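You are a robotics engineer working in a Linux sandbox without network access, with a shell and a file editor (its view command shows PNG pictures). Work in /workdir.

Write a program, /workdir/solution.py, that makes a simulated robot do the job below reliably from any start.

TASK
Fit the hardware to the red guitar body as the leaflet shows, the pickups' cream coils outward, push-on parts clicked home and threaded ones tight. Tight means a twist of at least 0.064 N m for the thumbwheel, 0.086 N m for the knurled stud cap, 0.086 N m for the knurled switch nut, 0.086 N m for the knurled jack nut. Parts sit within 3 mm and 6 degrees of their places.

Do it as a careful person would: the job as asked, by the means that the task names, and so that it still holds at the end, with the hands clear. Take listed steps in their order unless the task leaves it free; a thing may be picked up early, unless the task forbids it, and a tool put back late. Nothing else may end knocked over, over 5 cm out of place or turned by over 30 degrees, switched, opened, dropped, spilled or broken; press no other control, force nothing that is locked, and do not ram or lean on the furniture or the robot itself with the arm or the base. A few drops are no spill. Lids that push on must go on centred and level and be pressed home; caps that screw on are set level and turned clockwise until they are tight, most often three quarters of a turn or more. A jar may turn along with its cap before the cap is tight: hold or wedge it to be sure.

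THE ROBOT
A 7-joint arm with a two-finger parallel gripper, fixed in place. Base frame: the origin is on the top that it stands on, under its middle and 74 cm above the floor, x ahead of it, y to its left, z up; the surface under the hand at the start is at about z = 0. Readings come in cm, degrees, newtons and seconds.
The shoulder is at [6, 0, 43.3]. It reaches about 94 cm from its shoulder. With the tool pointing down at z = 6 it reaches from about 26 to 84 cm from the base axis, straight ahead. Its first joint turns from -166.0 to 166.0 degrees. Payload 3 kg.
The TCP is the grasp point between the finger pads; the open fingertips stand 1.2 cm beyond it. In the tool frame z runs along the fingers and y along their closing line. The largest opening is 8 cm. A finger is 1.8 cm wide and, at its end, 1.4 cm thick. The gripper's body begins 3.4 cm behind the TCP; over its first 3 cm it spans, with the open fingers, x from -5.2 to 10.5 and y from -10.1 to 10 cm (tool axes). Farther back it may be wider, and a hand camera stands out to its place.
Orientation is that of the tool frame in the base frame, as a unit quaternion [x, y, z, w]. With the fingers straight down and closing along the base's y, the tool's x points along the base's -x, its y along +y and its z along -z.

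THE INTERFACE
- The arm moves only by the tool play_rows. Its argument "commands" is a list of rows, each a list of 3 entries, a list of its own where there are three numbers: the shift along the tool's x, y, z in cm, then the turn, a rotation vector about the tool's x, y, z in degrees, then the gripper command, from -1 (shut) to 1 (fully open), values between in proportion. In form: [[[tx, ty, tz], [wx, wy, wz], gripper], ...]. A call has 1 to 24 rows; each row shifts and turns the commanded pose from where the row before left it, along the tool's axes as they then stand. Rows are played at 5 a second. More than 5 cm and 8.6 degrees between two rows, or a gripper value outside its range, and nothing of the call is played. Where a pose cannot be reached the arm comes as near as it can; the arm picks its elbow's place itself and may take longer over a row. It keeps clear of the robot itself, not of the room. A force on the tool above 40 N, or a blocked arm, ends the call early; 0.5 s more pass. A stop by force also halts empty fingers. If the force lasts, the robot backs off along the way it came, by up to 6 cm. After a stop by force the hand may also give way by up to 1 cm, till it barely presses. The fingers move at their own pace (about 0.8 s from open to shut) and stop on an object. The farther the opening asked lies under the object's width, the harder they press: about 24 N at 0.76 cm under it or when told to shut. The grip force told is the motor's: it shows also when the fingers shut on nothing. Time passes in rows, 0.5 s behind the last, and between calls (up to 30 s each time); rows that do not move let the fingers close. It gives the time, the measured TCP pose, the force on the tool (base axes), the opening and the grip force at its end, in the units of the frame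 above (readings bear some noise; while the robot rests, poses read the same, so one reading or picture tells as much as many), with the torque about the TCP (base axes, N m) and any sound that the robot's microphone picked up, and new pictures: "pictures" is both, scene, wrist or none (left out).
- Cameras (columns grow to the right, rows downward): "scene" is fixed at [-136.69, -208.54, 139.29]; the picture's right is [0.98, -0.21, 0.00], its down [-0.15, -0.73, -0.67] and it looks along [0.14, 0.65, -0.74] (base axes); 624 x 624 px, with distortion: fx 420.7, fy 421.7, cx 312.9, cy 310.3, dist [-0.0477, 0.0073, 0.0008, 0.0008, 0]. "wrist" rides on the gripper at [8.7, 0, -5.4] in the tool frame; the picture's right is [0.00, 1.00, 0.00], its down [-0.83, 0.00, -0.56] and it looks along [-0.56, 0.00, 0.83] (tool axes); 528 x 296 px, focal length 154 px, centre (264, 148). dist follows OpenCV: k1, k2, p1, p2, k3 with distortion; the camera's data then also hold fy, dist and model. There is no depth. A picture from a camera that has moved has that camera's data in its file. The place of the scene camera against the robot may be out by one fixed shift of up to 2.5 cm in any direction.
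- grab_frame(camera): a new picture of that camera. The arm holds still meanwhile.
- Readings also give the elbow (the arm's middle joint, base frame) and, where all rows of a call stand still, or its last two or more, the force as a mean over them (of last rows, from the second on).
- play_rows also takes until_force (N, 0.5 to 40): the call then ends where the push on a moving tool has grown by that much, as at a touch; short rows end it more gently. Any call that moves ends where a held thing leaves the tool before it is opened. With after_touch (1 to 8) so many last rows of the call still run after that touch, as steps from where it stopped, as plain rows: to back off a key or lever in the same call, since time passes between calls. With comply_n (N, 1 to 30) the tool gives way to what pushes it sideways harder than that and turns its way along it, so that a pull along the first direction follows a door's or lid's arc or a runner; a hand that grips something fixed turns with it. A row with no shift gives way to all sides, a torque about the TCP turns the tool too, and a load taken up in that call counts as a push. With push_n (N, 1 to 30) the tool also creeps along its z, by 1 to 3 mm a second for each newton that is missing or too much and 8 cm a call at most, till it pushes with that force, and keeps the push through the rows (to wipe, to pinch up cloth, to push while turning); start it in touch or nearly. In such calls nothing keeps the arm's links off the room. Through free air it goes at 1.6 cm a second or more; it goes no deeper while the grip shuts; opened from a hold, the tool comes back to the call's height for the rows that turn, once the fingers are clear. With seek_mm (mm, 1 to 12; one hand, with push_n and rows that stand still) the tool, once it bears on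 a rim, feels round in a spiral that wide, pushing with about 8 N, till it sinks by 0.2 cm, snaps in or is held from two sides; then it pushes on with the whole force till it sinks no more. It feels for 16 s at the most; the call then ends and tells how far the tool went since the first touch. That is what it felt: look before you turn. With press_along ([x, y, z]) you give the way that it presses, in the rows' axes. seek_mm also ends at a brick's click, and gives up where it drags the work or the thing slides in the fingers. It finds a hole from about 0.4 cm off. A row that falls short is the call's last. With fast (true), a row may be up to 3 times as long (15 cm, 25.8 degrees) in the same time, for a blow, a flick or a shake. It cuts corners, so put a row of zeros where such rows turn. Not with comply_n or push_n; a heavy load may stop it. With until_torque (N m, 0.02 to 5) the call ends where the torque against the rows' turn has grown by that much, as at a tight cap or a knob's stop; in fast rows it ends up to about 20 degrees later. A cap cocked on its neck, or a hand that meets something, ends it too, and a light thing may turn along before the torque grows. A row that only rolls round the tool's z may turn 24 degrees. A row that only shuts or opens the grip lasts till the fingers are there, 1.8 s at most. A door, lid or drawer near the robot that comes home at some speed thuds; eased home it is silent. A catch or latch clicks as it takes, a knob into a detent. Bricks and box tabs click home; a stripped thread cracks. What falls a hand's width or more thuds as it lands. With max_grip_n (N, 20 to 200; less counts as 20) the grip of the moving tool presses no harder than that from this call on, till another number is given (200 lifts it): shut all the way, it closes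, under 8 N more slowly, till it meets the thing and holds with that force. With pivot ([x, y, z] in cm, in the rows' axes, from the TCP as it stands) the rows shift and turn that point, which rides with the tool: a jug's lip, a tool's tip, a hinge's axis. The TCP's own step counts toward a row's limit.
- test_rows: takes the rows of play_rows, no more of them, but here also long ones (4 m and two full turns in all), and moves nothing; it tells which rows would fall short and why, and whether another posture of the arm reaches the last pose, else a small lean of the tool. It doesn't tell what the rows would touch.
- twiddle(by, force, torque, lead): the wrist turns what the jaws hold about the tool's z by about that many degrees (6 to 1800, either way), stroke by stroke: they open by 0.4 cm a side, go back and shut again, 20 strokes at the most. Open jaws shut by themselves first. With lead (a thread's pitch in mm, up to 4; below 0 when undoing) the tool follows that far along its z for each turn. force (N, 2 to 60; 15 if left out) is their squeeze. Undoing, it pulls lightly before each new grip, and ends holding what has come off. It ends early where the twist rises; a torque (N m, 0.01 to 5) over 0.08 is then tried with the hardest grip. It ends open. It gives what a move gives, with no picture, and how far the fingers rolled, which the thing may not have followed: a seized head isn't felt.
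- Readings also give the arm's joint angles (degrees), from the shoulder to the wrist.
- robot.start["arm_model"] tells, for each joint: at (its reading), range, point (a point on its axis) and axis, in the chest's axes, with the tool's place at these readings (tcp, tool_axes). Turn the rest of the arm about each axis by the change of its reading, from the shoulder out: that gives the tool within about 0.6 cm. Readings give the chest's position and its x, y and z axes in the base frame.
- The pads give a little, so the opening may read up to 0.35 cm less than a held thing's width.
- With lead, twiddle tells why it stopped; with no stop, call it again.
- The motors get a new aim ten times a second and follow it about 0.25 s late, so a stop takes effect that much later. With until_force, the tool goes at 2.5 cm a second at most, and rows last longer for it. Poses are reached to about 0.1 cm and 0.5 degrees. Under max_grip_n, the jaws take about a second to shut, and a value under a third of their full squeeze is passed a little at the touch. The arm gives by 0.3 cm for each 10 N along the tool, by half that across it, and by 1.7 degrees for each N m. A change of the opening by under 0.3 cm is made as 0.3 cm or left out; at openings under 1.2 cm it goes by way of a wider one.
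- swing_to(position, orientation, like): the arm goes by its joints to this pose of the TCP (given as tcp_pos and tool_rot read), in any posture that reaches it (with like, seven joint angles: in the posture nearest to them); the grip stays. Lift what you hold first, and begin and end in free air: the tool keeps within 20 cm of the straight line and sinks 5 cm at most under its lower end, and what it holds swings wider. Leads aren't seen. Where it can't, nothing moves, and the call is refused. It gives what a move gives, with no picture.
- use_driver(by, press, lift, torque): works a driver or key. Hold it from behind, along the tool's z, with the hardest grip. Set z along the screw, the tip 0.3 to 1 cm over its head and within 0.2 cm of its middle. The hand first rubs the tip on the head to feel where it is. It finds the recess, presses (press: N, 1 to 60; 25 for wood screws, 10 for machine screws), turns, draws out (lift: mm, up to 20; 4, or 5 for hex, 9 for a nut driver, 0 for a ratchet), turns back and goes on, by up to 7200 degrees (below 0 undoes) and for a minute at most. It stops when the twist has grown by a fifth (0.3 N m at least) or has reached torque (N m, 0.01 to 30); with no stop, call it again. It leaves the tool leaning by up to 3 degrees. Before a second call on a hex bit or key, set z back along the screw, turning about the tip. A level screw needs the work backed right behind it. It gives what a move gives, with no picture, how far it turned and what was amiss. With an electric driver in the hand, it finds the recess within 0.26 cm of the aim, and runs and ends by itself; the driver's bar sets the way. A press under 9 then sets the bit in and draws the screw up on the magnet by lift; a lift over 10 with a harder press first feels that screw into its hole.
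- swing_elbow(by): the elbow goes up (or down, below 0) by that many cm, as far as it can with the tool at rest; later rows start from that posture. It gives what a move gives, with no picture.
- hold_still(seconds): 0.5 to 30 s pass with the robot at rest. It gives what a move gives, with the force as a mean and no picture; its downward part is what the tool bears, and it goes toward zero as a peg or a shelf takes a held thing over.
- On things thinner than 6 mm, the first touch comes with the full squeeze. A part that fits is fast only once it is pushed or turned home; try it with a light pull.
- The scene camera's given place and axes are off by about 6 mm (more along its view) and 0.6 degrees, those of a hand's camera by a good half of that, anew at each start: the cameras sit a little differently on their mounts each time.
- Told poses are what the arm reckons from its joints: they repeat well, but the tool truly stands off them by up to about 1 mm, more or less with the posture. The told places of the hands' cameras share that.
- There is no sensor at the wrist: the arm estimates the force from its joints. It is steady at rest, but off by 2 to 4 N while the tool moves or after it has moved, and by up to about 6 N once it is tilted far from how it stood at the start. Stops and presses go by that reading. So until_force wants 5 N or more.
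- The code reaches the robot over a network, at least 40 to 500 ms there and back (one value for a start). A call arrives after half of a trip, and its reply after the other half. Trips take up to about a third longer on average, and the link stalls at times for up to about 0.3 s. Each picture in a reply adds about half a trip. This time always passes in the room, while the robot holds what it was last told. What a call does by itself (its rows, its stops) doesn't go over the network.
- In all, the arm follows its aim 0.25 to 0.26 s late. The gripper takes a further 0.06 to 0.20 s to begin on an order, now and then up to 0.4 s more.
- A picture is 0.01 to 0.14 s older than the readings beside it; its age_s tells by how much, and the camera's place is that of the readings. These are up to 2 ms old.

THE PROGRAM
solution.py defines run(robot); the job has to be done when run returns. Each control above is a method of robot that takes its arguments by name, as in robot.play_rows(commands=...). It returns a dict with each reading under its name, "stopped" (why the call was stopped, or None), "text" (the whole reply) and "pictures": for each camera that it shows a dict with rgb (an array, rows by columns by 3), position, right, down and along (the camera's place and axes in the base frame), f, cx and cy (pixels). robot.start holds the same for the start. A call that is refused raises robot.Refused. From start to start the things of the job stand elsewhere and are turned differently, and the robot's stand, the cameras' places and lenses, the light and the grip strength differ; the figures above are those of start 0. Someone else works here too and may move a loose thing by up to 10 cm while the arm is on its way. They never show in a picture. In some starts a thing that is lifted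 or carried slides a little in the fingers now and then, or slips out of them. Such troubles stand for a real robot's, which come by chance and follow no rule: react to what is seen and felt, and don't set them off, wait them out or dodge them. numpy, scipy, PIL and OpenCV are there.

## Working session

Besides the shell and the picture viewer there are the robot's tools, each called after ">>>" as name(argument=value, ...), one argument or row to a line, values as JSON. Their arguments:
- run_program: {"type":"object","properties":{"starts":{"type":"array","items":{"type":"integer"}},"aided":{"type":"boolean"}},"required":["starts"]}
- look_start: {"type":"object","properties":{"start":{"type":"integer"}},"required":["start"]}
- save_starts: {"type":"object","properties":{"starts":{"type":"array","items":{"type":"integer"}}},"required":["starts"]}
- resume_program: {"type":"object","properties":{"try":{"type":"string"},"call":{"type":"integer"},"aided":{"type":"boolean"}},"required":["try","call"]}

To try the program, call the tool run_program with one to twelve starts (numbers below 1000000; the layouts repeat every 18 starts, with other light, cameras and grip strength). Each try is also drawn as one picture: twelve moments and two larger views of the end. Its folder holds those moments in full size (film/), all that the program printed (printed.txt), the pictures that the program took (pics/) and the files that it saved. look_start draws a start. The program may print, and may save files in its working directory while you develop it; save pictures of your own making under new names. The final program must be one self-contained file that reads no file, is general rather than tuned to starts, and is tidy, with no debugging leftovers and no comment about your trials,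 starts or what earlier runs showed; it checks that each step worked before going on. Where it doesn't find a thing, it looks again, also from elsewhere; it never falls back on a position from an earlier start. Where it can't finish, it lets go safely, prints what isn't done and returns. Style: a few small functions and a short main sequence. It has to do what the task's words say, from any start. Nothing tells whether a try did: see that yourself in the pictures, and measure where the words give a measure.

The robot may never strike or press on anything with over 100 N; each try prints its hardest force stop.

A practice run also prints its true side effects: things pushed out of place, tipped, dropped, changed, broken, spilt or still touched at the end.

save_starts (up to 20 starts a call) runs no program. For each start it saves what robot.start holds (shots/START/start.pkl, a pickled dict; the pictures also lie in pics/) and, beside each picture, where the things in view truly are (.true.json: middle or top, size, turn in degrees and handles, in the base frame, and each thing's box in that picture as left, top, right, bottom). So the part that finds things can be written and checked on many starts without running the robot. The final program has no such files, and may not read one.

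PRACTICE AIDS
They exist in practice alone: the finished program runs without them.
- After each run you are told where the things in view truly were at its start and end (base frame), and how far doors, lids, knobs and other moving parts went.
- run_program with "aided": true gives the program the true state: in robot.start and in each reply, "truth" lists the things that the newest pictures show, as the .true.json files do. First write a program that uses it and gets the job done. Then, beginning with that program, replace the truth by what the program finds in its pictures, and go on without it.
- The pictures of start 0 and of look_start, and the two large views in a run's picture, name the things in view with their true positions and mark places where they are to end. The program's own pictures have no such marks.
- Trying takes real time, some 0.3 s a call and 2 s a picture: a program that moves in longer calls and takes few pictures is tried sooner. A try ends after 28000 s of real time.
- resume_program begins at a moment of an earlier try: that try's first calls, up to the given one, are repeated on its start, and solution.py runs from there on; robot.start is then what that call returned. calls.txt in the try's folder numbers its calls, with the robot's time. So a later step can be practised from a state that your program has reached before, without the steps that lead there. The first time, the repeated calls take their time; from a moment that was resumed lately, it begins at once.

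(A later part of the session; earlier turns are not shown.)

```bash
cd /workdir/dev; for s in 88; do echo "--- $s"; grep -v "^  \.\|^found\|^$" /workdir/runs/051_start$s/dbg.txt | awk '/body to go/{print} /DROPPED/{p=1} p' | grep -v "^seated\|^body \[\|^survey\|^aslant"| cut -c1-165 | head -40; done; grep -n "passed its limit" /workdir/runs/051_start{88,70}/dbg.txt | cut -c15-190;  grep -B3 "^slid" /workdir/runs/051_start88/dbg.txt | cut -c1-200 | head -24; tail -12 /workdir/runs/051_start70/dbg.txt | head -0; grep "^  \." /workdir/runs/051_start70/dbg.txt | tail -6 | cut -c1-220
```

```text
--- 88
body to go [ 1.05 -1.48] -21.986502585049937
body to go [ 0.29 -0.21] -1.094462441011419
DROPPED 262
==== step 0 control plate call 123 real 245
again control plate 5 1.14 support 0.47 moved [0.03 0.02 0.  ]  | off [0.03 0.02] foot 0.00 yaw 0.3 tilt 0
slid [ 5.98 -0.5 ] [0.85 0.04 0.05]
again control plate 5 1.11 support 0.42 moved [-0.21  0.01  0.  ]  | off [-0.02  0.02] foot 0.00 yaw 0.3 tilt 0
slid [ 5.98 -0.5 ] [ 2.   -0.23  0.05]
again control plate 5 1.2 support 0.44 moved [-0.23  0.02  0.  ]  | off [-0.01  0.01] foot 0.00 yaw 0.4 tilt 0
slid [ 2.99 -0.24] [ 1.17 -0.1   0.04]
again control plate 5 1.26 support 0.46 moved [-0.12 -0.03  0.  ]  | off [ 0.03 -0.04] foot 0.00 yaw 0.4 tilt 0
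slid [ 2.99 -0.24] [ 0.95 -0.11  0.03]
again control plate 5 1.28 support 0.47 moved [-0.07  0.01  0.  ]  | off [-0.   -0.04] foot 0.00 yaw 0.4 tilt 0
again control plate 1 1.43 support 0.5 moved [ 0.   -0.01  0.  ]  | off [ 0.   -0.05] foot 0.00 yaw 0.3 tilt 0
TROUBLE the control plate is out of reach
==== step 0 control plate call 383 real 621
again control plate 5 1.31 support 0.49 moved [-0.1  -0.05  0.  ]  | off [ 0.01 -0.05] foot 0.00 yaw 0.3 tilt 0
TROUBLE the control plate is out of reach
==== step 0 control plate call 478 real 779
again control plate 5 1.27 support 0.46 moved [-0.1  -0.05  0.  ]  | off [ 0.   -0.05] foot 0.00 yaw 0.3 tilt 0
again control plate 1 1.42 support 0.5 moved [-0.    0.01  0.  ]  | off [ 0.01 -0.04] foot 0.00 yaw 0.3 tilt 0
plan control plate 20.7 True [43.59 12.67  1.23] [ 0. -0. -1.] 3.8
again control plate 1 1.16 support 0.43 moved [ 0.02 -0.03  0.  ]  | off [ 0.03 -0.07] foot 0.00 yaw 0.2 tilt 0
TROUBLE the fingers closed on 3.1 cm instead of 3.4 cm
real 965 cpu 209
051_start88/dbg.txt:234:  . 227 t437.8 play_rows 16 {'until_force': 15} [30.2  13.84  1.74] F [1.0, -1.6, -0.9] w 0.6 g 0.0 q [ 33  38   0 147 -60  26   8] stopped in row 4: th
051_start88/dbg.txt:665:  . 586 t1084.5 play_rows 8 {'until_force': 8} [43.59 12.74  1.53] F [1.3, -0.6, 1.5] w 3.78 g 0.1 q [ 19  41   0 144   0  -6  24] stopped in row 8: the
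051_start88/dbg.txt:667:  . 588 t1086.6 play_rows 3 {'max_grip_n': 200} [43.55 12.67  1.49] F [1.9, 1.6, 1.7] w 3.15 g 0.3 q [ 20  41  -1 144   0  -6  24] stopped in row 1: the
051_start70/dbg.txt:103:  . 102 t181.2 play_rows 24  [ 28.22 -13.3    4.58] F [0.5, -0.4, -1.1] w 6.14 g 42.4 q [   4   36  -15  150  127   11 -114] stopped in row 3: the force
  . 225 t434.9 play_rows 24 {'until_force': 6} [29.44 13.85  1.75] F [1.1, -1.4, -1.1] w 0.0 g 19.3 q [ 34  38   0 147 -60  26  10] stopped in row 24: the force on the tool changed by as much as was a
  . 226 t436.3 play_rows 3 {'push_n': 8} [29.44 13.85  1.74] F [0.0, -3.2, 9.8] w 0.0 g 20.0 q [ 34  38   0 147 -60  26  10]  
  . 227 t437.8 play_rows 16 {'until_force': 15} [30.2  13.84  1.74] F [1.0, -1.6, -0.9] w 0.6 g 0.0 q [ 33  38   0 147 -60  26   8] stopped in row 4: the force on the tool passed its limit at 40 N (th
slid [ 5.98 -0.5 ] [0.85 0.04 0.05]
--
  . 265 t506.0 play_rows 24 {'until_force': 6} [29.85 13.72  1.74] F [1.1, -1.5, 0.9] w 0.0 g 17.2 q [ 32  38   0 147 -61  26  10] stopped in row 22: the force on the tool changed by as much as was as
  . 266 t507.4 play_rows 3 {'push_n': 8} [29.86 13.72  1.73] F [0.0, -2.8, 7.5] w 0.0 g 16.8 q [ 32  38   0 147 -61  27  10]  stops so far: 1, the hardest at 40 N
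  . 267 t509.5 play_rows 15 {'until_force': 15} [31.9  13.58  1.74] F [2.5, -1.5, 3.8] w 0.0 g 17.4 q [ 30  38   0 145 -60  27   7] stopped in row 7: the force on the tool changed by as much as was as
slid [ 5.98 -0.5 ] [ 2.   -0.23  0.05]
--
  . 305 t576.1 play_rows 24 {'until_force': 6} [35.69 13.28  1.74] F [1.7, -1.4, 1.3] w 0.0 g 19.6 q [ 31  39  -3 142 -55  27   0] stopped in row 22: the force on the tool changed by as much as was as
  . 306 t577.5 play_rows 3 {'push_n': 8} [35.7  13.28  1.73] F [0.5, -2.6, 8.1] w 0.0 g 19.8 q [ 31  39  -3 142 -55  27   0]  stops so far: 1, the hardest at 40 N
  . 307 t579.3 play_rows 8 {'until_force': 15} [36.86 13.26  1.73] F [1.2, -1.3, 4.4] w 0.0 g 19.3 q [ 30  39  -2 140 -55  28  -2] stopped in row 5: the force on the tool changed by as much as was ask
slid [ 2.99 -0.24] [ 1.17 -0.1   0.04]
--
  . 345 t645.0 play_rows 24 {'until_force': 6} [32.76 13.64  1.74] F [0.9, -0.6, 0.3] w 0.0 g 12.5 q [ 32  38  -1 144 -58  26   4] stopped in row 22: the force on the tool changed by as much as was as
  . 346 t646.4 play_rows 3 {'push_n': 8} [32.76 13.64  1.73] F [-0.2, -2.0, 7.4] w 0.0 g 12.5 q [ 32  38  -1 144 -58  26   4]  stops so far: 1, the hardest at 40 N
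  . 347 t648.1 play_rows 8 {'until_force': 15} [33.7  13.53  1.72] F [0.7, -0.8, 4.6] w 0.0 g 12.3 q [ 31  38  -1 144 -58  27   3] stopped in row 5: the force on the tool changed by as much as was ask
slid [ 2.99 -0.24] [ 0.95 -0.11  0.03]
  . 124 t208.5 play_rows 8 {'until_force': 8} [44.9  30.29  2.74] F [0.1, -2.0, -0.3] w 4.45 g 0.0 q [ 36  43   0 129  -3   7 -45]  stops so far: 1, the hardest at 40 N
  . 125 t210.0 play_rows 3 {'max_grip_n': 200} [44.87 30.29  2.75] F [-0.1, 1.5, -1.1] w 3.33 g 41.9 q [ 37  43   0 129  -3   6 -44]  stops so far: 1, the hardest at 40 N
  . 126 t211.1 hold_still  {'seconds': 0.5} [44.87 30.29  2.75] F [-0.1, 1.6, -1.1] w 3.33 g 41.8 q [ 37  43   0 129  -3   6 -44]  stops so far: 1, the hardest at 40 N
  . pic 28
  . 128 t212.9 play_rows 5  [45.   30.28  5.72] F [0.3, -0.5, -1.2] w 3.33 g 42.1 q [ 35  38   1 132  -4   9 -45]  stops so far: 1, the hardest at 40 N
  . 129 t213.9 play_rows 1  [44.99 30.27  9.63] F [2.1, -1.0, -0.9] w 0.0 g 32.7 q [ 35  31   1 134  -4  13 -45] stopped in row 1: the held thing left the tool; the commanded pose is now the measured one stops so far: 1,
```

```bash
cd /workdir/dev; ls; cat src/p7_job.py
```

```text
E.pkl
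S.py
base0.py
base1.py
base2.py
bodyortho.npy
build.py
e.py
ed.py
f.sh
fit.py
kin.py
lay.py
layouts.py
leaf.py
leaf2.py
m1.py
m2.py
m3.py
m4.py
map.py
mksurveys.py
o1.txt
o2.txt
r.sh
scenes.pkl
show.sh
src
src_c10
src_c11
src_c12
src_c8
src_c9
surveys.pkl
t.py
t10.py
t11.py
t12.py
t13.py
t14.py
t15.py
t16.py
t17.py
t18.py
t19.py
t2.py
t20.py
t21.py
t22.py
t23.py
t24.py
t25.py
t26.py
t27.py
t28.py
t29.py
t3.py
t30.py
t31.py
t32.py
t33.py
t34.py
t35.py
t36.py
t37.py
t38.py
t39.py
t4.py
t40.py
t41.py
t42.py
t43.py
t44.py
t45.py
t46.py
t47.py
t48.py
t49.py
t5.py
t50.py
t6.py
t7.py
t8.py
t9.py
truth.json
util.py
x008.npy
x1.py
x_bars.py
x_lab.py
x_roll.py
x_slide.py
x_swing.py
x_tumble.py


# ---------------------------------------------------------------- the work

class Fitter:
    """Does the steps of the job, and keeps what it has learnt about the room and the camera."""

    def __init__(self, robot):
        self.arm, self.scene = Arm(robot), Scene()
        self.grey, self.mount, self.surveys, self.empty_views = None, np.zeros(6), 0, []
        self.calibrated, self.body_goal, self.body_settled = False, None, False
        self.failures = 0  # at the present step

    def look(self):
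        view = self.arm.view()
        view.mount = self.mount
        if self.grey is not None:
            view.classify(self.grey)
        return view

    def travel(self, goal, joints=None):
        """Bring the hand to a pose, in a posture like `joints`: straight if it is near and clear, else from above."""
        arm, scene, points = self.arm, self.scene, self.arm.points()
        joints = None if joints is None else nearest_posture(goal, joints)
        if joints is None:
            options, strain = postures(goal)
            if not len(options):
                raise Trouble("the arm cannot take that pose")
            joints = options[strain.argmin()]
        near, line = nearest_posture(goal, arm.joints), between(arm.pose, goal, 1)
        if (near is not None and np.abs(near - joints).max() < 35 and len(line) < 14
                and gap(scene, line, points, steep=3) > min(gap(scene, line[[0, -1]], points, steep=3) - .1, .5)):
            return arm.move(goal, 2)
        for _ in range(3):
            leave, last, arrive = route(scene, arm.pose, arm.joints, goal, joints, points)
            with suppress(Refusal):
                arm.follow(leave)
            if stops := swings(scene, arm.joints, last, points):
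                for stop in stops:
                    arm.swing(stop)
                return arm.follow(arrive)
            dbg("reroute")
        raise Trouble("the arm has no clear way")

    def look_round(self, poses):
        """Views from those of the poses that the arm can get to."""
        views = []
        for pose in poses:
            try:
                self.travel(pose)
                views.append(self.look())
            except Trouble as trouble:
                print(f"One viewpoint is left out: {trouble}.")
        return views

    def survey(self):
        """Find everything on the table: first from on high, then from closer by. The viewpoints differ each time."""
        scene, shift = self.scene, (0, 17, 8)[self.surveys % 3]
        self.surveys += 1
        self.arm.open(8)
        self.travel(viewpoint(heading(self.arm.pose[:2, 3] - SHOULDER[:2]), 33, 30, -34))
        views = self.look_round([viewpoint(azimuth - shift, 33, 30, -34) for azimuth in range(90, -110, -39)]
                                + [viewpoint(azimuth + shift, 45, 38, -12) for azimuth in range(-90, 90, 34)])
        if self.grey is None:
            self.grey = table_colour(views)
            for view in views:
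                view.classify(self.grey)
        scene.find_furniture(views)
        self.mount = self.mount if self.mount.any() else views[0].mount
        closer = self.look_round(close_viewpoints(scene, shift))
        views += [scene.shade(view) for view in closer + self.empty_views[-4:]]
        scene.find_parts(views, [kind for kind, _ in STEPS[len(scene.steps_done):]])
        dbg("survey", self.mount, len(views), len(scene.loose), report(scene))

    def calibrate(self):
        """Measure how the camera sits on the hand, by rolling the hand over the body."""
        arm, scene = self.arm, self.scene
        poses = [scene.body.pose @ at(0, y, 13) @ spin @ pointing_down() for y in (-4, 0, 4) for spin in spins(45)]
        way = best(way_to(scene, pose, 7, rise=.1, sweep=240, plays=(1,)) for pose in poses)
        if not way:
            raise Trouble("the hand has no room over the body")
        self.travel(way.contact, way.joints)
        views = [self.look()]
        for _ in range(3):
            arm.swing(arm.joints + ROLL * 80)
            views.append(self.look())
        result = fit(views, BODY, scene.body.pose, (1, 1, .05, .1, .1, 15), mount_freedom=MOUNT_PLAY)
        dbg("calibrate", result.mount, result.pose[:3, 3], rotation_vector(result.pose), round(result.support, 2))
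        if result.support < .3:
            raise Trouble("the guitar body is not where it was")
        self.mount, scene.body.pose, self.calibrated = result.mount, flat(result.pose), True

    def move_body(self, goal):
        """Take the body by the web between its cavities, and ease it to a new pose."""
        arm, scene, web = self.arm, self.scene, at(np.mean(CAVITIES), 0, 4.55, 90)
        holds = web @ spins(180) @ pointing_down()
        for _ in range(4):
            way = best(way_to(scene, pose, 7.2, scene.body, 4.5, plays=(.4,)) for pose in scene.body.pose @ holds)
            if not way:
                raise Trouble("the hand has no room to move the body")
            arm.open(way.opening)
            self.travel(way.hover, way.joints)
            self.find_body(self.look(), web)
            error = inv(scene.body.pose) @ goal
            yaw = heading(error[:2, 0])
            dbg("body to go", error[:2, 3], yaw)
            if norm(error[:2, 3]) < .4 and abs(yaw) < 1.7:
                return
            contact = min(scene.body.pose @ holds, key=lambda pose: norm(pose - way.contact))
            arm.move(at(z=4.5) @ contact)
            arm.reach(contact)
            arm.pinch(6.25, .3)
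            hold, snug = inv(scene.body.pose) @ arm.pose, arm.opening
            arm.drag(between(scene.body.pose, goal, 9, 1.2) @ hold)
            for rocked in range(6):  # the body lags behind the fingers; it comes round when rocked to and fro
                if rocked < 2 or arm.opening > snug + .04:
                    arm.drag(np.array([goal @ at(.9 * np.sin(row * np.pi / 12)) for row in range(25)]) @ hold)
            scene.body.pose = flat(arm.pose @ inv(hold))
            arm.open(8)
            arm.rise(4.5)

    def make_room(self, cramped=()):
        """Move the body a little if the hand needs it. That is done once, and before the pickups fill the cavities."""
        if self.body_goal is None:
            self.body_goal = place_for_body(self.scene, cramped)
        if self.body_goal is not self.scene.body.pose:
            self.move_body(self.body_goal)
        self.body_settled = True

    def find_body(self, view, seat):
        if not self.scene.follow_body(view, seat):
            raise Trouble("the guitar body is not where it was")

    def inspect(self, thing):
        """Find a part by looking at its place from several sides; if it isn't there, forget that place."""
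        self.arm.open(8)
        views = [self.scene.shade(view) for view in self.look_round(side_views(self.scene, thing))]
        if not views or not self.scene.find_again(views, thing):
            self.empty_views += views[:2]
            self.scene.loose.remove(thing)
            self.scene.decoys.append(thing)
            raise Trouble(f"the {thing.kind.name} is not where it was")

    def approach(self, kind, seat):
        """Bring the open hand over a part of this kind, making sure by sight of where it lies."""
        arm, scene = self.arm, self.scene
        for thing in scene.named(kind):
            if self.failures or thing.kind.righted or thing.pose[2, 3] > PEG_TOP:
                with suppress(Trouble):
                    self.inspect(thing)
        if not scene.named(kind):
            raise Trouble(f"the {kind.name} is not in sight")
        plan = plan_step(scene, scene.named(kind), seat)
        for attempt in range(5):
            arm.open(plan.take.opening)
            if plan.thing.kind.righted:  # only the views from all round show how it lies
                break
            self.travel(*(plan.take.hover, plan.take.joints) if attempt else vantage(scene, plan.take))
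            before = copy(plan.thing)
            if not scene.find_again([self.look()], plan.thing):
                self.inspect(plan.thing)
            if attempt and alike(before, plan.thing):
                break
            plan = plan_step(scene, [plan.thing], seat)
            dbg("plan", kind.name, round(plan.cost, 1), plan.final, plan.take.contact[:3, 3], plan.take.contact[:3, 2], round(plan.take.opening, 2))
        else:
            raise Trouble(f"the {kind.name} cannot be made out")
        arm.open(plan.take.opening)
        self.travel(plan.take.hover, plan.take.joints)
        return plan

    def see_load(self, view, freedom, sags=(0,)):
        """Correct by sight how the part lies in the fingers; it may have sunk in them by one of `sags`."""
        tool, load = self.arm.pose, self.arm.load
        result = best_fit([view.of_hand()], load.kind, [at(z=-sag) @ tool @ load.pose for sag in sags],
                          freedom=freedom, frame=at(z=tool[2, 3]) @ flat(tool))
        dbg("held", len(sags), (inv(flat(tool)) @ (result.pose - tool @ load.pose))[:3, 3], rotation_vector(inv(tool) @ result.pose @ inv(load.pose)), "support", round(result.support, 2), off(load.kind, result.pose))
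        if result.support > .35 and result.pose[2, 3] < (tool @ load.pose)[2, 3] + .05:
            load.pose = inv(tool) @ result.pose

    def take(self, plan):
        """Close the fingers on a part, check its width and how it lies in them, and lift it."""
        arm, scene = self.arm, self.scene
        arm.settle(plan.take.hover)
        try:
            arm.reach(plan.take.contact)
            arm.pinch(plan.grip.width, .14 if plan.final else .5)
        except Trouble:
            scene.dead_ends.append(plan.take.contact)
            arm.open(plan.take.opening)
            arm.move(plan.take.hover, 1)
            raise
        x, _, z = (inv(arm.pose) @ plan.take.contact)[:3, 3]
        arm.load = Thing(plan.thing.kind, at(x, 0, z) @ inv(plan.grip.pose))
        scene.loose.remove(plan.thing)
        self.empty_views = []
        if plan.thing.kind.rack and plan.thing.pose[2, 3] == PEG_TOP:
            scene.racks.append(Thing(plan.thing.kind.rack, plan.thing.pose))
        self.see_load(view := self.look(), PINCHED)
        if arm.load.kind is TIP:
            arm.load.pose = inv(arm.pose) @ as_pinched(view, arm.pose @ arm.load.pose)
            dbg("mouth", rotation_vector(arm.load.pose @ plan.grip.pose))
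        arm.move(plan.take.hover, .7)

    def put_down(self, way):
        """Set what the hand holds on the table."""
        arm, load = self.arm, self.arm.load
        self.travel(way.hover, way.joints)
        arm.feel(way.contact)
        middle = arm.pose @ load.pose @ at(z=load.kind.height / 2)
        self.scene.loose.append(Thing(middle[2, 2] < .5 and load.kind.righted or load.kind, flat(middle)))
        self.scene.upset.add(load.kind.name)
        arm.open(way.opening)
        arm.move(way.hover)

    def draw_out(self, thing):
        """Slide a part into the open under the fingertips."""
        arm, (way, shift) = self.arm, way_to_slide(self.scene, thing)
        arm.open(0)
        self.travel(way.hover, way.joints)
        arm.feel(at(z=-.5) @ way.contact)
        arm.press(8)
        start = arm.pose
        arm.feel(shift @ start, 15, .4)
        dbg("slid", shift[:2, 3], (arm.pose - way.contact)[:3, 3])
        thing.pose = at(*(arm.pose - start)[:2, 3]) @ thing.pose
        arm.rise(3)
        self.scene.upset.add(thing.kind.name)

    def fetch(self, kind, seat):
        """Get a part into the hand, in a grip that suits its seat; one that lies badly is moved or righted first."""
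        for _ in range(12):
            try:
                plan = self.approach(kind, seat)
            except Cramped:
                if self.body_settled:
                    self.draw_out(self.scene.named(kind)[0])
                else:
                    self.make_room(self.scene.named(kind))
                continue
            self.take(plan)
            if plan.final:
                return plan.place
            self.put_down(plan.place)
        raise Trouble(f"the {kind.name} cannot be gripped the right way")

    def aim(self, way, seat):
        """See how the part lies in the fingers and where its seat is; give the pose that puts one over the other."""
        arm, load, view = self.arm, self.arm.load, self.look()
        self.see_load(view, CARRIED, (0, .35, .7))
        view.hide(apply(arm.pose, corners(load)))
        self.find_body(view, seat)
        part, goal = way.hover @ load.pose @ inv(load.kind.upend), self.scene.body.pose @ seat
        if load.kind is TIP:
            righting = motion([0, 0, 0, *np.degrees(np.cross(part[:3, 2], (0, 0, 1)))])
        else:
            righting = at(yaw=load.kind.twist(heading(goal[:2, 0]) - heading(part[:2, 0])))
        return at(*goal[:2, 3], HOVER) @ righting @ at(*-part[:3, 3]) @ way.hover

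    def place(self, way, seat):
        """Set the part in the hand on its seat, press it down and let go."""
        arm, kind, descent = self.arm, self.arm.load.kind, way.hover[2, 3] - way.contact[2, 3]
        dropped = descent < HOVER - seat[2, 3] - kind.rest - .05
        lookout = at(z=max(0, 13.5 - apply(way.hover, CAMERA)[2])) @ way.hover
        arm.clicks = 0
        for _ in range(1 if kind is TIP else 3):  # a miss cocks the tip in the fingers, and so would feeling about
            self.travel(lookout, way.joints)
            hover = self.aim(way, seat)
            contact = at(z=-descent) @ hover
            arm.settle(hover)
            arm.feel(at(z=0 if dropped else -.6) @ contact)
            dbg("touch", kind.name, bool(arm.stopped), dropped, (arm.pose - contact)[:3, 3])
            if kind is TIP:
                arm.press(kind.click, 9)
                dbg("pressed", arm.clicks, (arm.pose - contact)[:3, 3])
            elif arm.pose[2, 3] > contact[2, 3] + .28:
                arm.press(9, seek_mm=3)
                dbg("sought", (arm.pose - contact)[:3, 3])
            if arm.clicks or arm.pose[2, 3] < contact[2, 3] + .28:
                break
            arm.move(hover, 1)
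        else:
            raise Trouble(f"the {kind.name} does not go onto its seat")
        if not dropped and not arm.clicks:
            arm.press(kind.click or 5, 9 if kind.click else 3)
            dbg("pressed", arm.clicks, (arm.pose - contact)[:3, 3])
        arm.open(way.opening)
        arm.move(hover, 1)

    def over_seat(self, way, seat):
        """Bring the empty hand over a seat; give the way's contact, corrected by sight."""
        self.arm.open(way.opening)
        self.travel(way.hover, way.joints)
        self.find_body(self.look(), seat)
        contact = at(*(self.scene.body.pose @ seat - way.contact)[:2, 3]) @ way.contact
        self.arm.settle(at(z=3) @ contact)
        return contact

    def tighten(self, kind, seat):
        """Spin a threaded part down to near the end, twist it until it bears the torque, and snug it up."""
        arm, (way, sweep) = self.arm, way_to_turn(self.scene, kind, seat)
        contact = self.over_seat(way, seat)
        arm.reach(contact)
        joints, width, strokes = arm.joints, 2 * kind.radius, int(np.ceil(kind.turns * 360 / sweep))
        for done in range(strokes):
            proud = kind.rest * (1 - done / strokes)
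            arm.stroke(at(z=proud / 2) @ contact, joints, (kind.turns * 360 - 25) / strokes, width, LIGHT_GRIP)
        for _ in range(kind.turns * 6 + 4):
            tight = arm.twist(contact, joints, 60, kind.torque * 1.25)
            dbg("twist", tight, arm.text.split("rolled:")[1][:6].strip(), (arm.pose - contact)[:3, 3])
            if tight:
                arm.stroke(contact, joints, 60, width, FIRM_GRIP)
                return arm.rise(3)
        raise Trouble(f"the {kind.name} does not get tight")

    def click_home(self, kind, seat):
        """Push a part home with the fingertips."""
        arm, way = self.arm, way_to_press(self.scene, kind, seat)
        arm.open(way.opening)
        self.travel(way.hover, way.joints)
        arm.feel(at(z=-.5) @ way.contact)
        dbg("click touch", (arm.pose - way.contact)[:3, 3])
        for force in np.linspace(kind.click, 30, 3):
            if arm.pose[2, 3] < way.contact[2, 3] - .3:
                break
            arm.press(force, 9)
            dbg("click", force, arm.clicks, (arm.pose - way.contact)[:3, 3])
            if arm.clicks:
                break
        height = arm.pose[2, 3] - way.contact[2, 3]
        arm.move(way.hover, 1)
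        if not -.3 < height < (.25 if arm.clicks else .15):
            raise Trouble(f"the {kind.name} does not click home")

    def is_seated(self, kind, seat, least_match):
        """Look whether a part sits on its seat; one that is to be turned or pushed home may still stand proud."""
        scene, slack = self.scene, .55 if kind.click else kind.rest
        way = next(filter(None, (way_to_place(scene, kind, seat, grip) for grip in kind.grips)), None)
        if not way:
            raise Trouble(f"the hand has no room at the seat of the {kind.name}")
        self.arm.open(way.opening)
        self.travel(*vantage(scene, way))
        view = self.look()
        if not scene.follow_body(deepcopy(view), seat):
            return False
        due = scene.body.pose @ seat
        poses = [due @ at(z=z) @ kind.upend for z in {0, slack}]
        result = best_fit([view], kind, poses, freedom=ON_SEAT, frame=due)
        error = inv(due) @ result.pose @ inv(kind.upend)
        dbg("seated", kind.name, error[:3, 3], round(heading(error[:2, 0]), 1), "support", round(result.support, 2), "like", round(likeness([view], kind, result.pose), 2), off(kind, due @ kind.upend))
        in_place = norm(error[:2, 3]) < .3 and -.35 < error[2, 3] < slack + .3 and abs(heading(error[:2, 0])) < 5
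        return (in_place and result.support + likeness([view], kind, result.pose) > least_match
                and not miscoloured([view], kind, result.pose))

    def let_go(self):
        """Get the hand empty and clear of things; what it holds is set down on the table."""
        arm = self.arm
        if arm.load:
            held = Thing(arm.load.kind, arm.pose @ arm.load.pose)
            way = way_to_put_down(self.scene, held, Grip(inv(arm.load.pose), arm.opening, 0), held.kind.grips[0])
            if not way:
                raise Trouble(f"there is no place to put the {held.kind.name} down")
            self.put_down(way)
        elif not arm.aim:
            arm.open(arm.opening + .8)
        if arm.pose[2, 3] < 11:
            way_out = max(at(z=3) @ arm.pose, arm.pose @ at(z=-3),
                          key=lambda pose: gap(self.scene, between(arm.pose, pose, 1)[1:], arm.points()))
            arm.feel(way_out, 15, .6)

    def do_step(self, kind, seat):
        """Fit one part, and check it."""
        self.arm.clicks = 0
        if self.failures:
            self.scene.upset.add(kind.name)
            self.let_go()
        if not (self.failures and self.calibrated and self.is_seated(kind, seat, .7)):
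            if self.failures or not self.surveys:
                self.survey()
            if not self.calibrated:
                self.calibrate()
            if kind is PICKUP and not self.body_settled:
                self.make_room()
            self.place(self.fetch(kind, seat), seat)
        if kind.turns:
            self.tighten(kind, seat)
        elif kind.click:
            self.click_home(kind, seat)
        if not self.is_seated(kind, seat, .55):
            raise Trouble(f"the {kind.name} does not sit right")
        dbg("check")
        self.scene.steps_done.append((kind, seat))

    def withdraw(self):
        """Leave the hand empty, open and well over the body."""
        arm = self.arm
        try:
            self.let_go()
        except Trouble:
            arm.feel(at(z=FINGERTIP - arm.pose[2, 3]) @ arm.pose)
            arm.open(arm.opening + 1)
            arm.rise(8)
        arm.open(8)
        if self.scene.body:
            self.travel(self.scene.body.pose @ at(0, -5, 30, 90) @ pointing_down(-30) @ at(*-CAMERA))


def run(robot):
    fitter = Fitter(robot)
    done = fitter.scene.steps_done
    dbg_resume(fitter)
    while len(done) < len(STEPS) and fitter.failures < 6:
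        try:
            dbg_step(fitter, fitter.failures)
            fitter.do_step(*STEPS[len(done)])
            fitter.failures = 0
        except Trouble as trouble:
            print(f"At the {STEPS[len(done)][0].name}: {trouble}.")
            dbg("TROUBLE", trouble)
            fitter.failures += 1
    try:
        fitter.withdraw()
    except Trouble as trouble:
        print(f"The hand stays where it is: {trouble}.")
    left = [kind.name for kind, _ in STEPS[len(done):]]
    print(f"Not fitted: {', '.join(left)}." if left else "All the hardware is fitted.")
    dbg(fitter.look() and "end")
```

```bash
cd /workdir/dev; cat src/p5_arm.py; cat build.py
```

```text
# ---------------------------------------------------------------- the arm

SHOULDER = np.array([6, 0, 43.3])
UPPER_ARM, FOREARM, WRIST = at(8.25, 0, 31.6), at(-8.25, 0, 38.4), at(-8.8, 0, 20.7)
JOINT_RANGES = np.array([(-164, 164), (-99, 99), (-164, 164), (6, 174), (-164, 164), (-33, 179), (-209, 119)])
ROLL = np.eye(7)[6]
CAMERA = np.array([8.7, 0, -5.4])  # in the tool frame
LIGHT_GRIP, FIRM_GRIP, FULL_GRIP = 20, 34, 200


def links(joints):
    """Poses of the elbow, the wrist and the tool at these joint angles."""
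    q = np.transpose(joints)
    elbow = at(*SHOULDER) @ turn(Z, q[0]) @ turn(Y, q[1]) @ turn(Z, q[2]) @ UPPER_ARM
    wrist = elbow @ turn(Y, q[3]) @ FOREARM @ turn(Z, q[4]) @ turn(Y, q[5])
    return elbow, wrist, wrist @ WRIST @ turn(Z, q[6])


def from_axis(points):
    """Distance from the axis of the robot's column."""
    return norm(points[..., :2] - SHOULDER[:2], axis=-1)


@np.errstate(invalid="ignore")
def postures(tool):
    """Joint angles that put the tool at this pose, and how much each posture strains the arm."""
    q7, wrist_side, shoulder_side = lattice(np.arange(-204., 116, 2), (1, -1), (1, -1)).reshape(-1, 3).T
    wrist = tool @ turn(Z, -q7) @ inv(WRIST)
    shoulder = inv(wrist)[:, :3] @ (*SHOULDER, 1)
    upper, fore = UPPER_ARM[:3, 3], FOREARM[:3, 3]
    bend = np.arccos(((shoulder ** 2).sum(1) - upper @ upper - fore @ fore) / (2 * norm(upper) * norm(fore)))
    q4 = np.degrees(bend) + heading(upper[[2, 0]]) - heading(fore[[2, 0]])
    back = -turn(Y, -q4)[:, :3, :3] @ upper - fore
    q5 = wrap(90 + wrist_side * (np.degrees(np.arcsin(-shoulder[:, 1] / back[:, 0])) - 90))
    q6 = wrap(heading((back[:, 2], back[:, 0] * np.cos(np.radians(q5)))) - heading(shoulder.T[[2, 0]]) - 73) + 73
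    axes = (wrist @ turn(Y, -q6) @ turn(Z, -q5) @ turn(Y, -q4)).T * shoulder_side
    q2 = shoulder_side * np.degrees(np.arccos(axes[2, 2] * shoulder_side))
    joints = np.c_[heading(axes[2]), q2, heading((-axes[0, 2], axes[1, 2])), q4, q5, q6, q7]
    play = np.minimum(joints - JOINT_RANGES[:, 0], JOINT_RANGES[:, 1] - joints)
    room = from_axis(wrist[:, :3, 3])
    good = (play.min(1) > 2) & (room > 12.5) & (q2 > -30) & (np.abs(joints[:, 2]) < 100)
    joints, play, room = joints[good], play[good], room[good]
    return joints, ((15 / (play + 1)).sum(1) + np.abs(joints) @ (0, 0, .008, 0, .003, 0, 0)
                    + .3 * np.maximum(18 - room, 0) + .05 * np.maximum(55 - links(joints)[0][:, 2, 3], 0))


def nearest_posture(tool, like):
    """The posture for this pose that the arm would come to from `like` on a short straight move, if there is one."""
    joints, strain = postures(tool)
    change = np.abs(joints - like)
    cost = np.where(change.max(1) < 60, norm(change, axis=1) / 10 + strain, np.inf)
    return joints[cost.argmin()] if cost.min(initial=np.inf) < np.inf else None


class Arm:
    """The robot's controls, in terms of poses. `load` is the part in the fingers, with its pose in the tool frame."""

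    def __init__(self, robot):
        self.robot, self.load, self.aim, self.clicks = robot, None, 8.0, 0
        self.call("hold_still", seconds=.5)

    def call(self, control, **arguments):
        """Use a control of the robot, take in its readings, and notice if the load is gone."""
        try:
            reply = getattr(self.robot, control)(**arguments)
        except self.robot.Refused as refusal:
            raise Refusal(f"the robot refused a move ({refusal})") from refusal
        self.pose = motion([*reply["tcp_pos"], *Rotation.from_quat(reply["tool_rot"]).as_rotvec(degrees=True)])
        self.joints, self.opening = np.array(reply["joint angles"]), reply["width"]
        self.stopped, self.text = reply["stopped"], reply["text"]
        self.clicks += "snap" in self.text or "click" in self.text
        if self.load and (self.opening < .4 or "left the tool" in self.text):
            name, self.load = self.load.kind.name, None
            raise Trouble(f"the {name} slipped out of the fingers")

    def view(self):
        self.call("hold_still", seconds=.5)
        return View(self.robot.grab_frame(camera="wrist")["pictures"]["wrist"], self.pose, self.opening)

    def points(self):
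        """Points on the hand and on what it holds, in the tool frame."""
        return np.vstack([PALM, fingers(self.opening)] + ([corners(self.load)] if self.load else []))

    def rows(self, poses):
        return [[step[:3, 3].tolist(), rotation_vector(step).tolist(), self.aim / 4 - 1]
                for step in inv(poses[:-1]) @ poses[1:]]

    def feel(self, goal, force=6, step=.15):
        """Move straight to a pose, but stop at a touch."""
        step = max(step, norm(goal[:3, 3] - self.pose[:3, 3]) / 23)
        self.call("play_rows", commands=self.rows(between(self.pose, goal, step)), until_force=force)

    def move(self, goal, step=4.0):
        """Move straight to a pose through free air."""
        rows = self.rows(between(self.pose, goal, step))
        for first in range(0, len(rows), 24):
            self.call("play_rows", commands=rows[first:first + 24])
            if self.stopped:
                raise Trouble(f"the arm was stopped ({self.stopped})")
        if norm(goal[:3, 3] - self.pose[:3, 3]) > 1:
            raise Refusal("the arm fell short of its aim")

    def follow(self, poses):
        """Move by way of these poses, leaving out those that the hand is at."""
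        for pose in poses:
            if np.abs((pose - self.pose) * (10, 10, 10, 1)).max() > .3:
                self.move(pose)

    def settle(self, goal):
        """Move to a pose, and make good what the arm misses it by."""
        for _ in range(3):
            if np.abs((goal - self.pose) * (6, 6, 6, 1)).max() > .04:
                self.move(goal, 1)

    def reach(self, goal):
        """Move straight to a pose close to things, none of which should be touched."""
        for _ in range(2):
            self.feel(goal, 8, .4)
            if norm(goal[:3, 3] - self.pose[:3, 3]) < (.15 if self.stopped else .35):
                return
        raise Trouble("something is in the way of the fingers")

    def drag(self, poses):
        """Take something heavy along these poses, as far as it will go."""
        self.call("play_rows", commands=self.rows(poses)[:24])

    def rise(self, height):
        self.move(at(z=height) @ self.pose, 1.5)

    def swing_to(self, pose, joints):
        self.call("swing_to", position=pose[:3, 3].tolist(), like=joints.tolist(),
                  orientation=Rotation.from_matrix(pose[:3, :3]).as_quat().tolist())
        if self.stopped:
            raise Trouble(f"the arm was stopped ({self.stopped})")

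    def swing(self, joints, halvings=4):
        """Go to a posture by the joints, in legs short enough for the robot to keep to the planned sweep."""
        for leg in np.linspace(self.joints, joints, 2 + int(np.abs(joints - self.joints)[:6].max() / 70))[1:]:
            try:
                self.swing_to(links(leg)[2], leg)
            except Refusal:
                if not halvings:
                    raise
                for half in ((self.joints + leg) / 2, leg):
                    self.swing(half, halvings - 1)

    def stand(self, rows=3, **options):
        self.call("play_rows", commands=self.rows(np.array([self.pose] * (rows + 1))), **options)

    def open(self, width):
        self.load = None
        if width != self.aim:
            self.aim = min(width, 8.0)
            self.stand(max_grip_n=FULL_GRIP)

    def pinch(self, width, doubt, force=FULL_GRIP):
        """Shut the fingers on something that should be this wide; the pads give a little."""
        self.aim = 0.0
        self.stand(3 if force == FULL_GRIP else 6, max_grip_n=force)
        if abs(self.opening + .08 - width) > doubt:
            raise Trouble(f"the fingers closed on {self.opening:.1f} cm instead of {width:.1f} cm")

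    def stroke(self, pose, joints, sweep, width, force):
        """Grip a part, turn it clockwise and let go. The last joint does it alone, so the hand stays on its axis."""
        opening = self.aim
        self.swing_to(pose, joints)
        self.pinch(width, .3, force)
        self.swing_to(pose @ turn(Z, sweep), joints + ROLL * sweep)
        self.open(opening)

    def twist(self, pose, joints, sweep, torque):
        """Turn a part clockwise from this pose; tell whether its twist rose to the torque."""
        self.swing_to(pose, joints)
        self.call("twiddle", by=sweep, force=60, torque=torque, lead=.01)
        return "torque asked for" in self.text

    def press(self, force, rows=3, **options):
        """Push straight down."""
        self.stand(rows, push_n=force, press_along=(-self.pose[2, :3]).tolist(), **options)
"""build.py [final] [stop=N] [resume=RUN:STEP] [extra=FILE]"""
import sys,glob,re,pickle
opt=dict((a.split('=')+[1])[:2] for a in sys.argv[1:])
s=''.join(open(f).read() for f in sorted(glob.glob('/workdir/dev/src/p[0-9]*.py')))
if 'final' in opt:
    s=re.sub(r'^( *)if not dbg_resume\(fitter\):\n((?:\1    .*\n)+)',lambda m:re.sub(r'^    ','',m[2],flags=re.M),s,flags=re.M)
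    s=re.sub(r'^ *dbg\w*\(.*\n','',s,flags=re.M)
    assert 'dbg' not in s
else:
    state=None
    if 'resume' in opt:
        run,step=opt['resume'].split(':');d=glob.glob(f'/workdir/runs/{run}*')[0];state=pickle.load(open(d+'/states.pkl','rb'))[int(step)];print('resume',d.split('/')[-1],'call',state['calls'])
    s+=f"\n\nSTOP_AT, NEG, RESUME = {opt.get('stop',99)}, {'neg' in opt}, {state!r}\n"
    if 'extra' in opt: s+=open(opt['extra']).read()
    s+=open('/workdir/dev/src/dev_hooks.py').read()
compile(s,'solution','exec');open('/workdir/solution.py','w').write(s);print(s.count('\n'),'lines')
```

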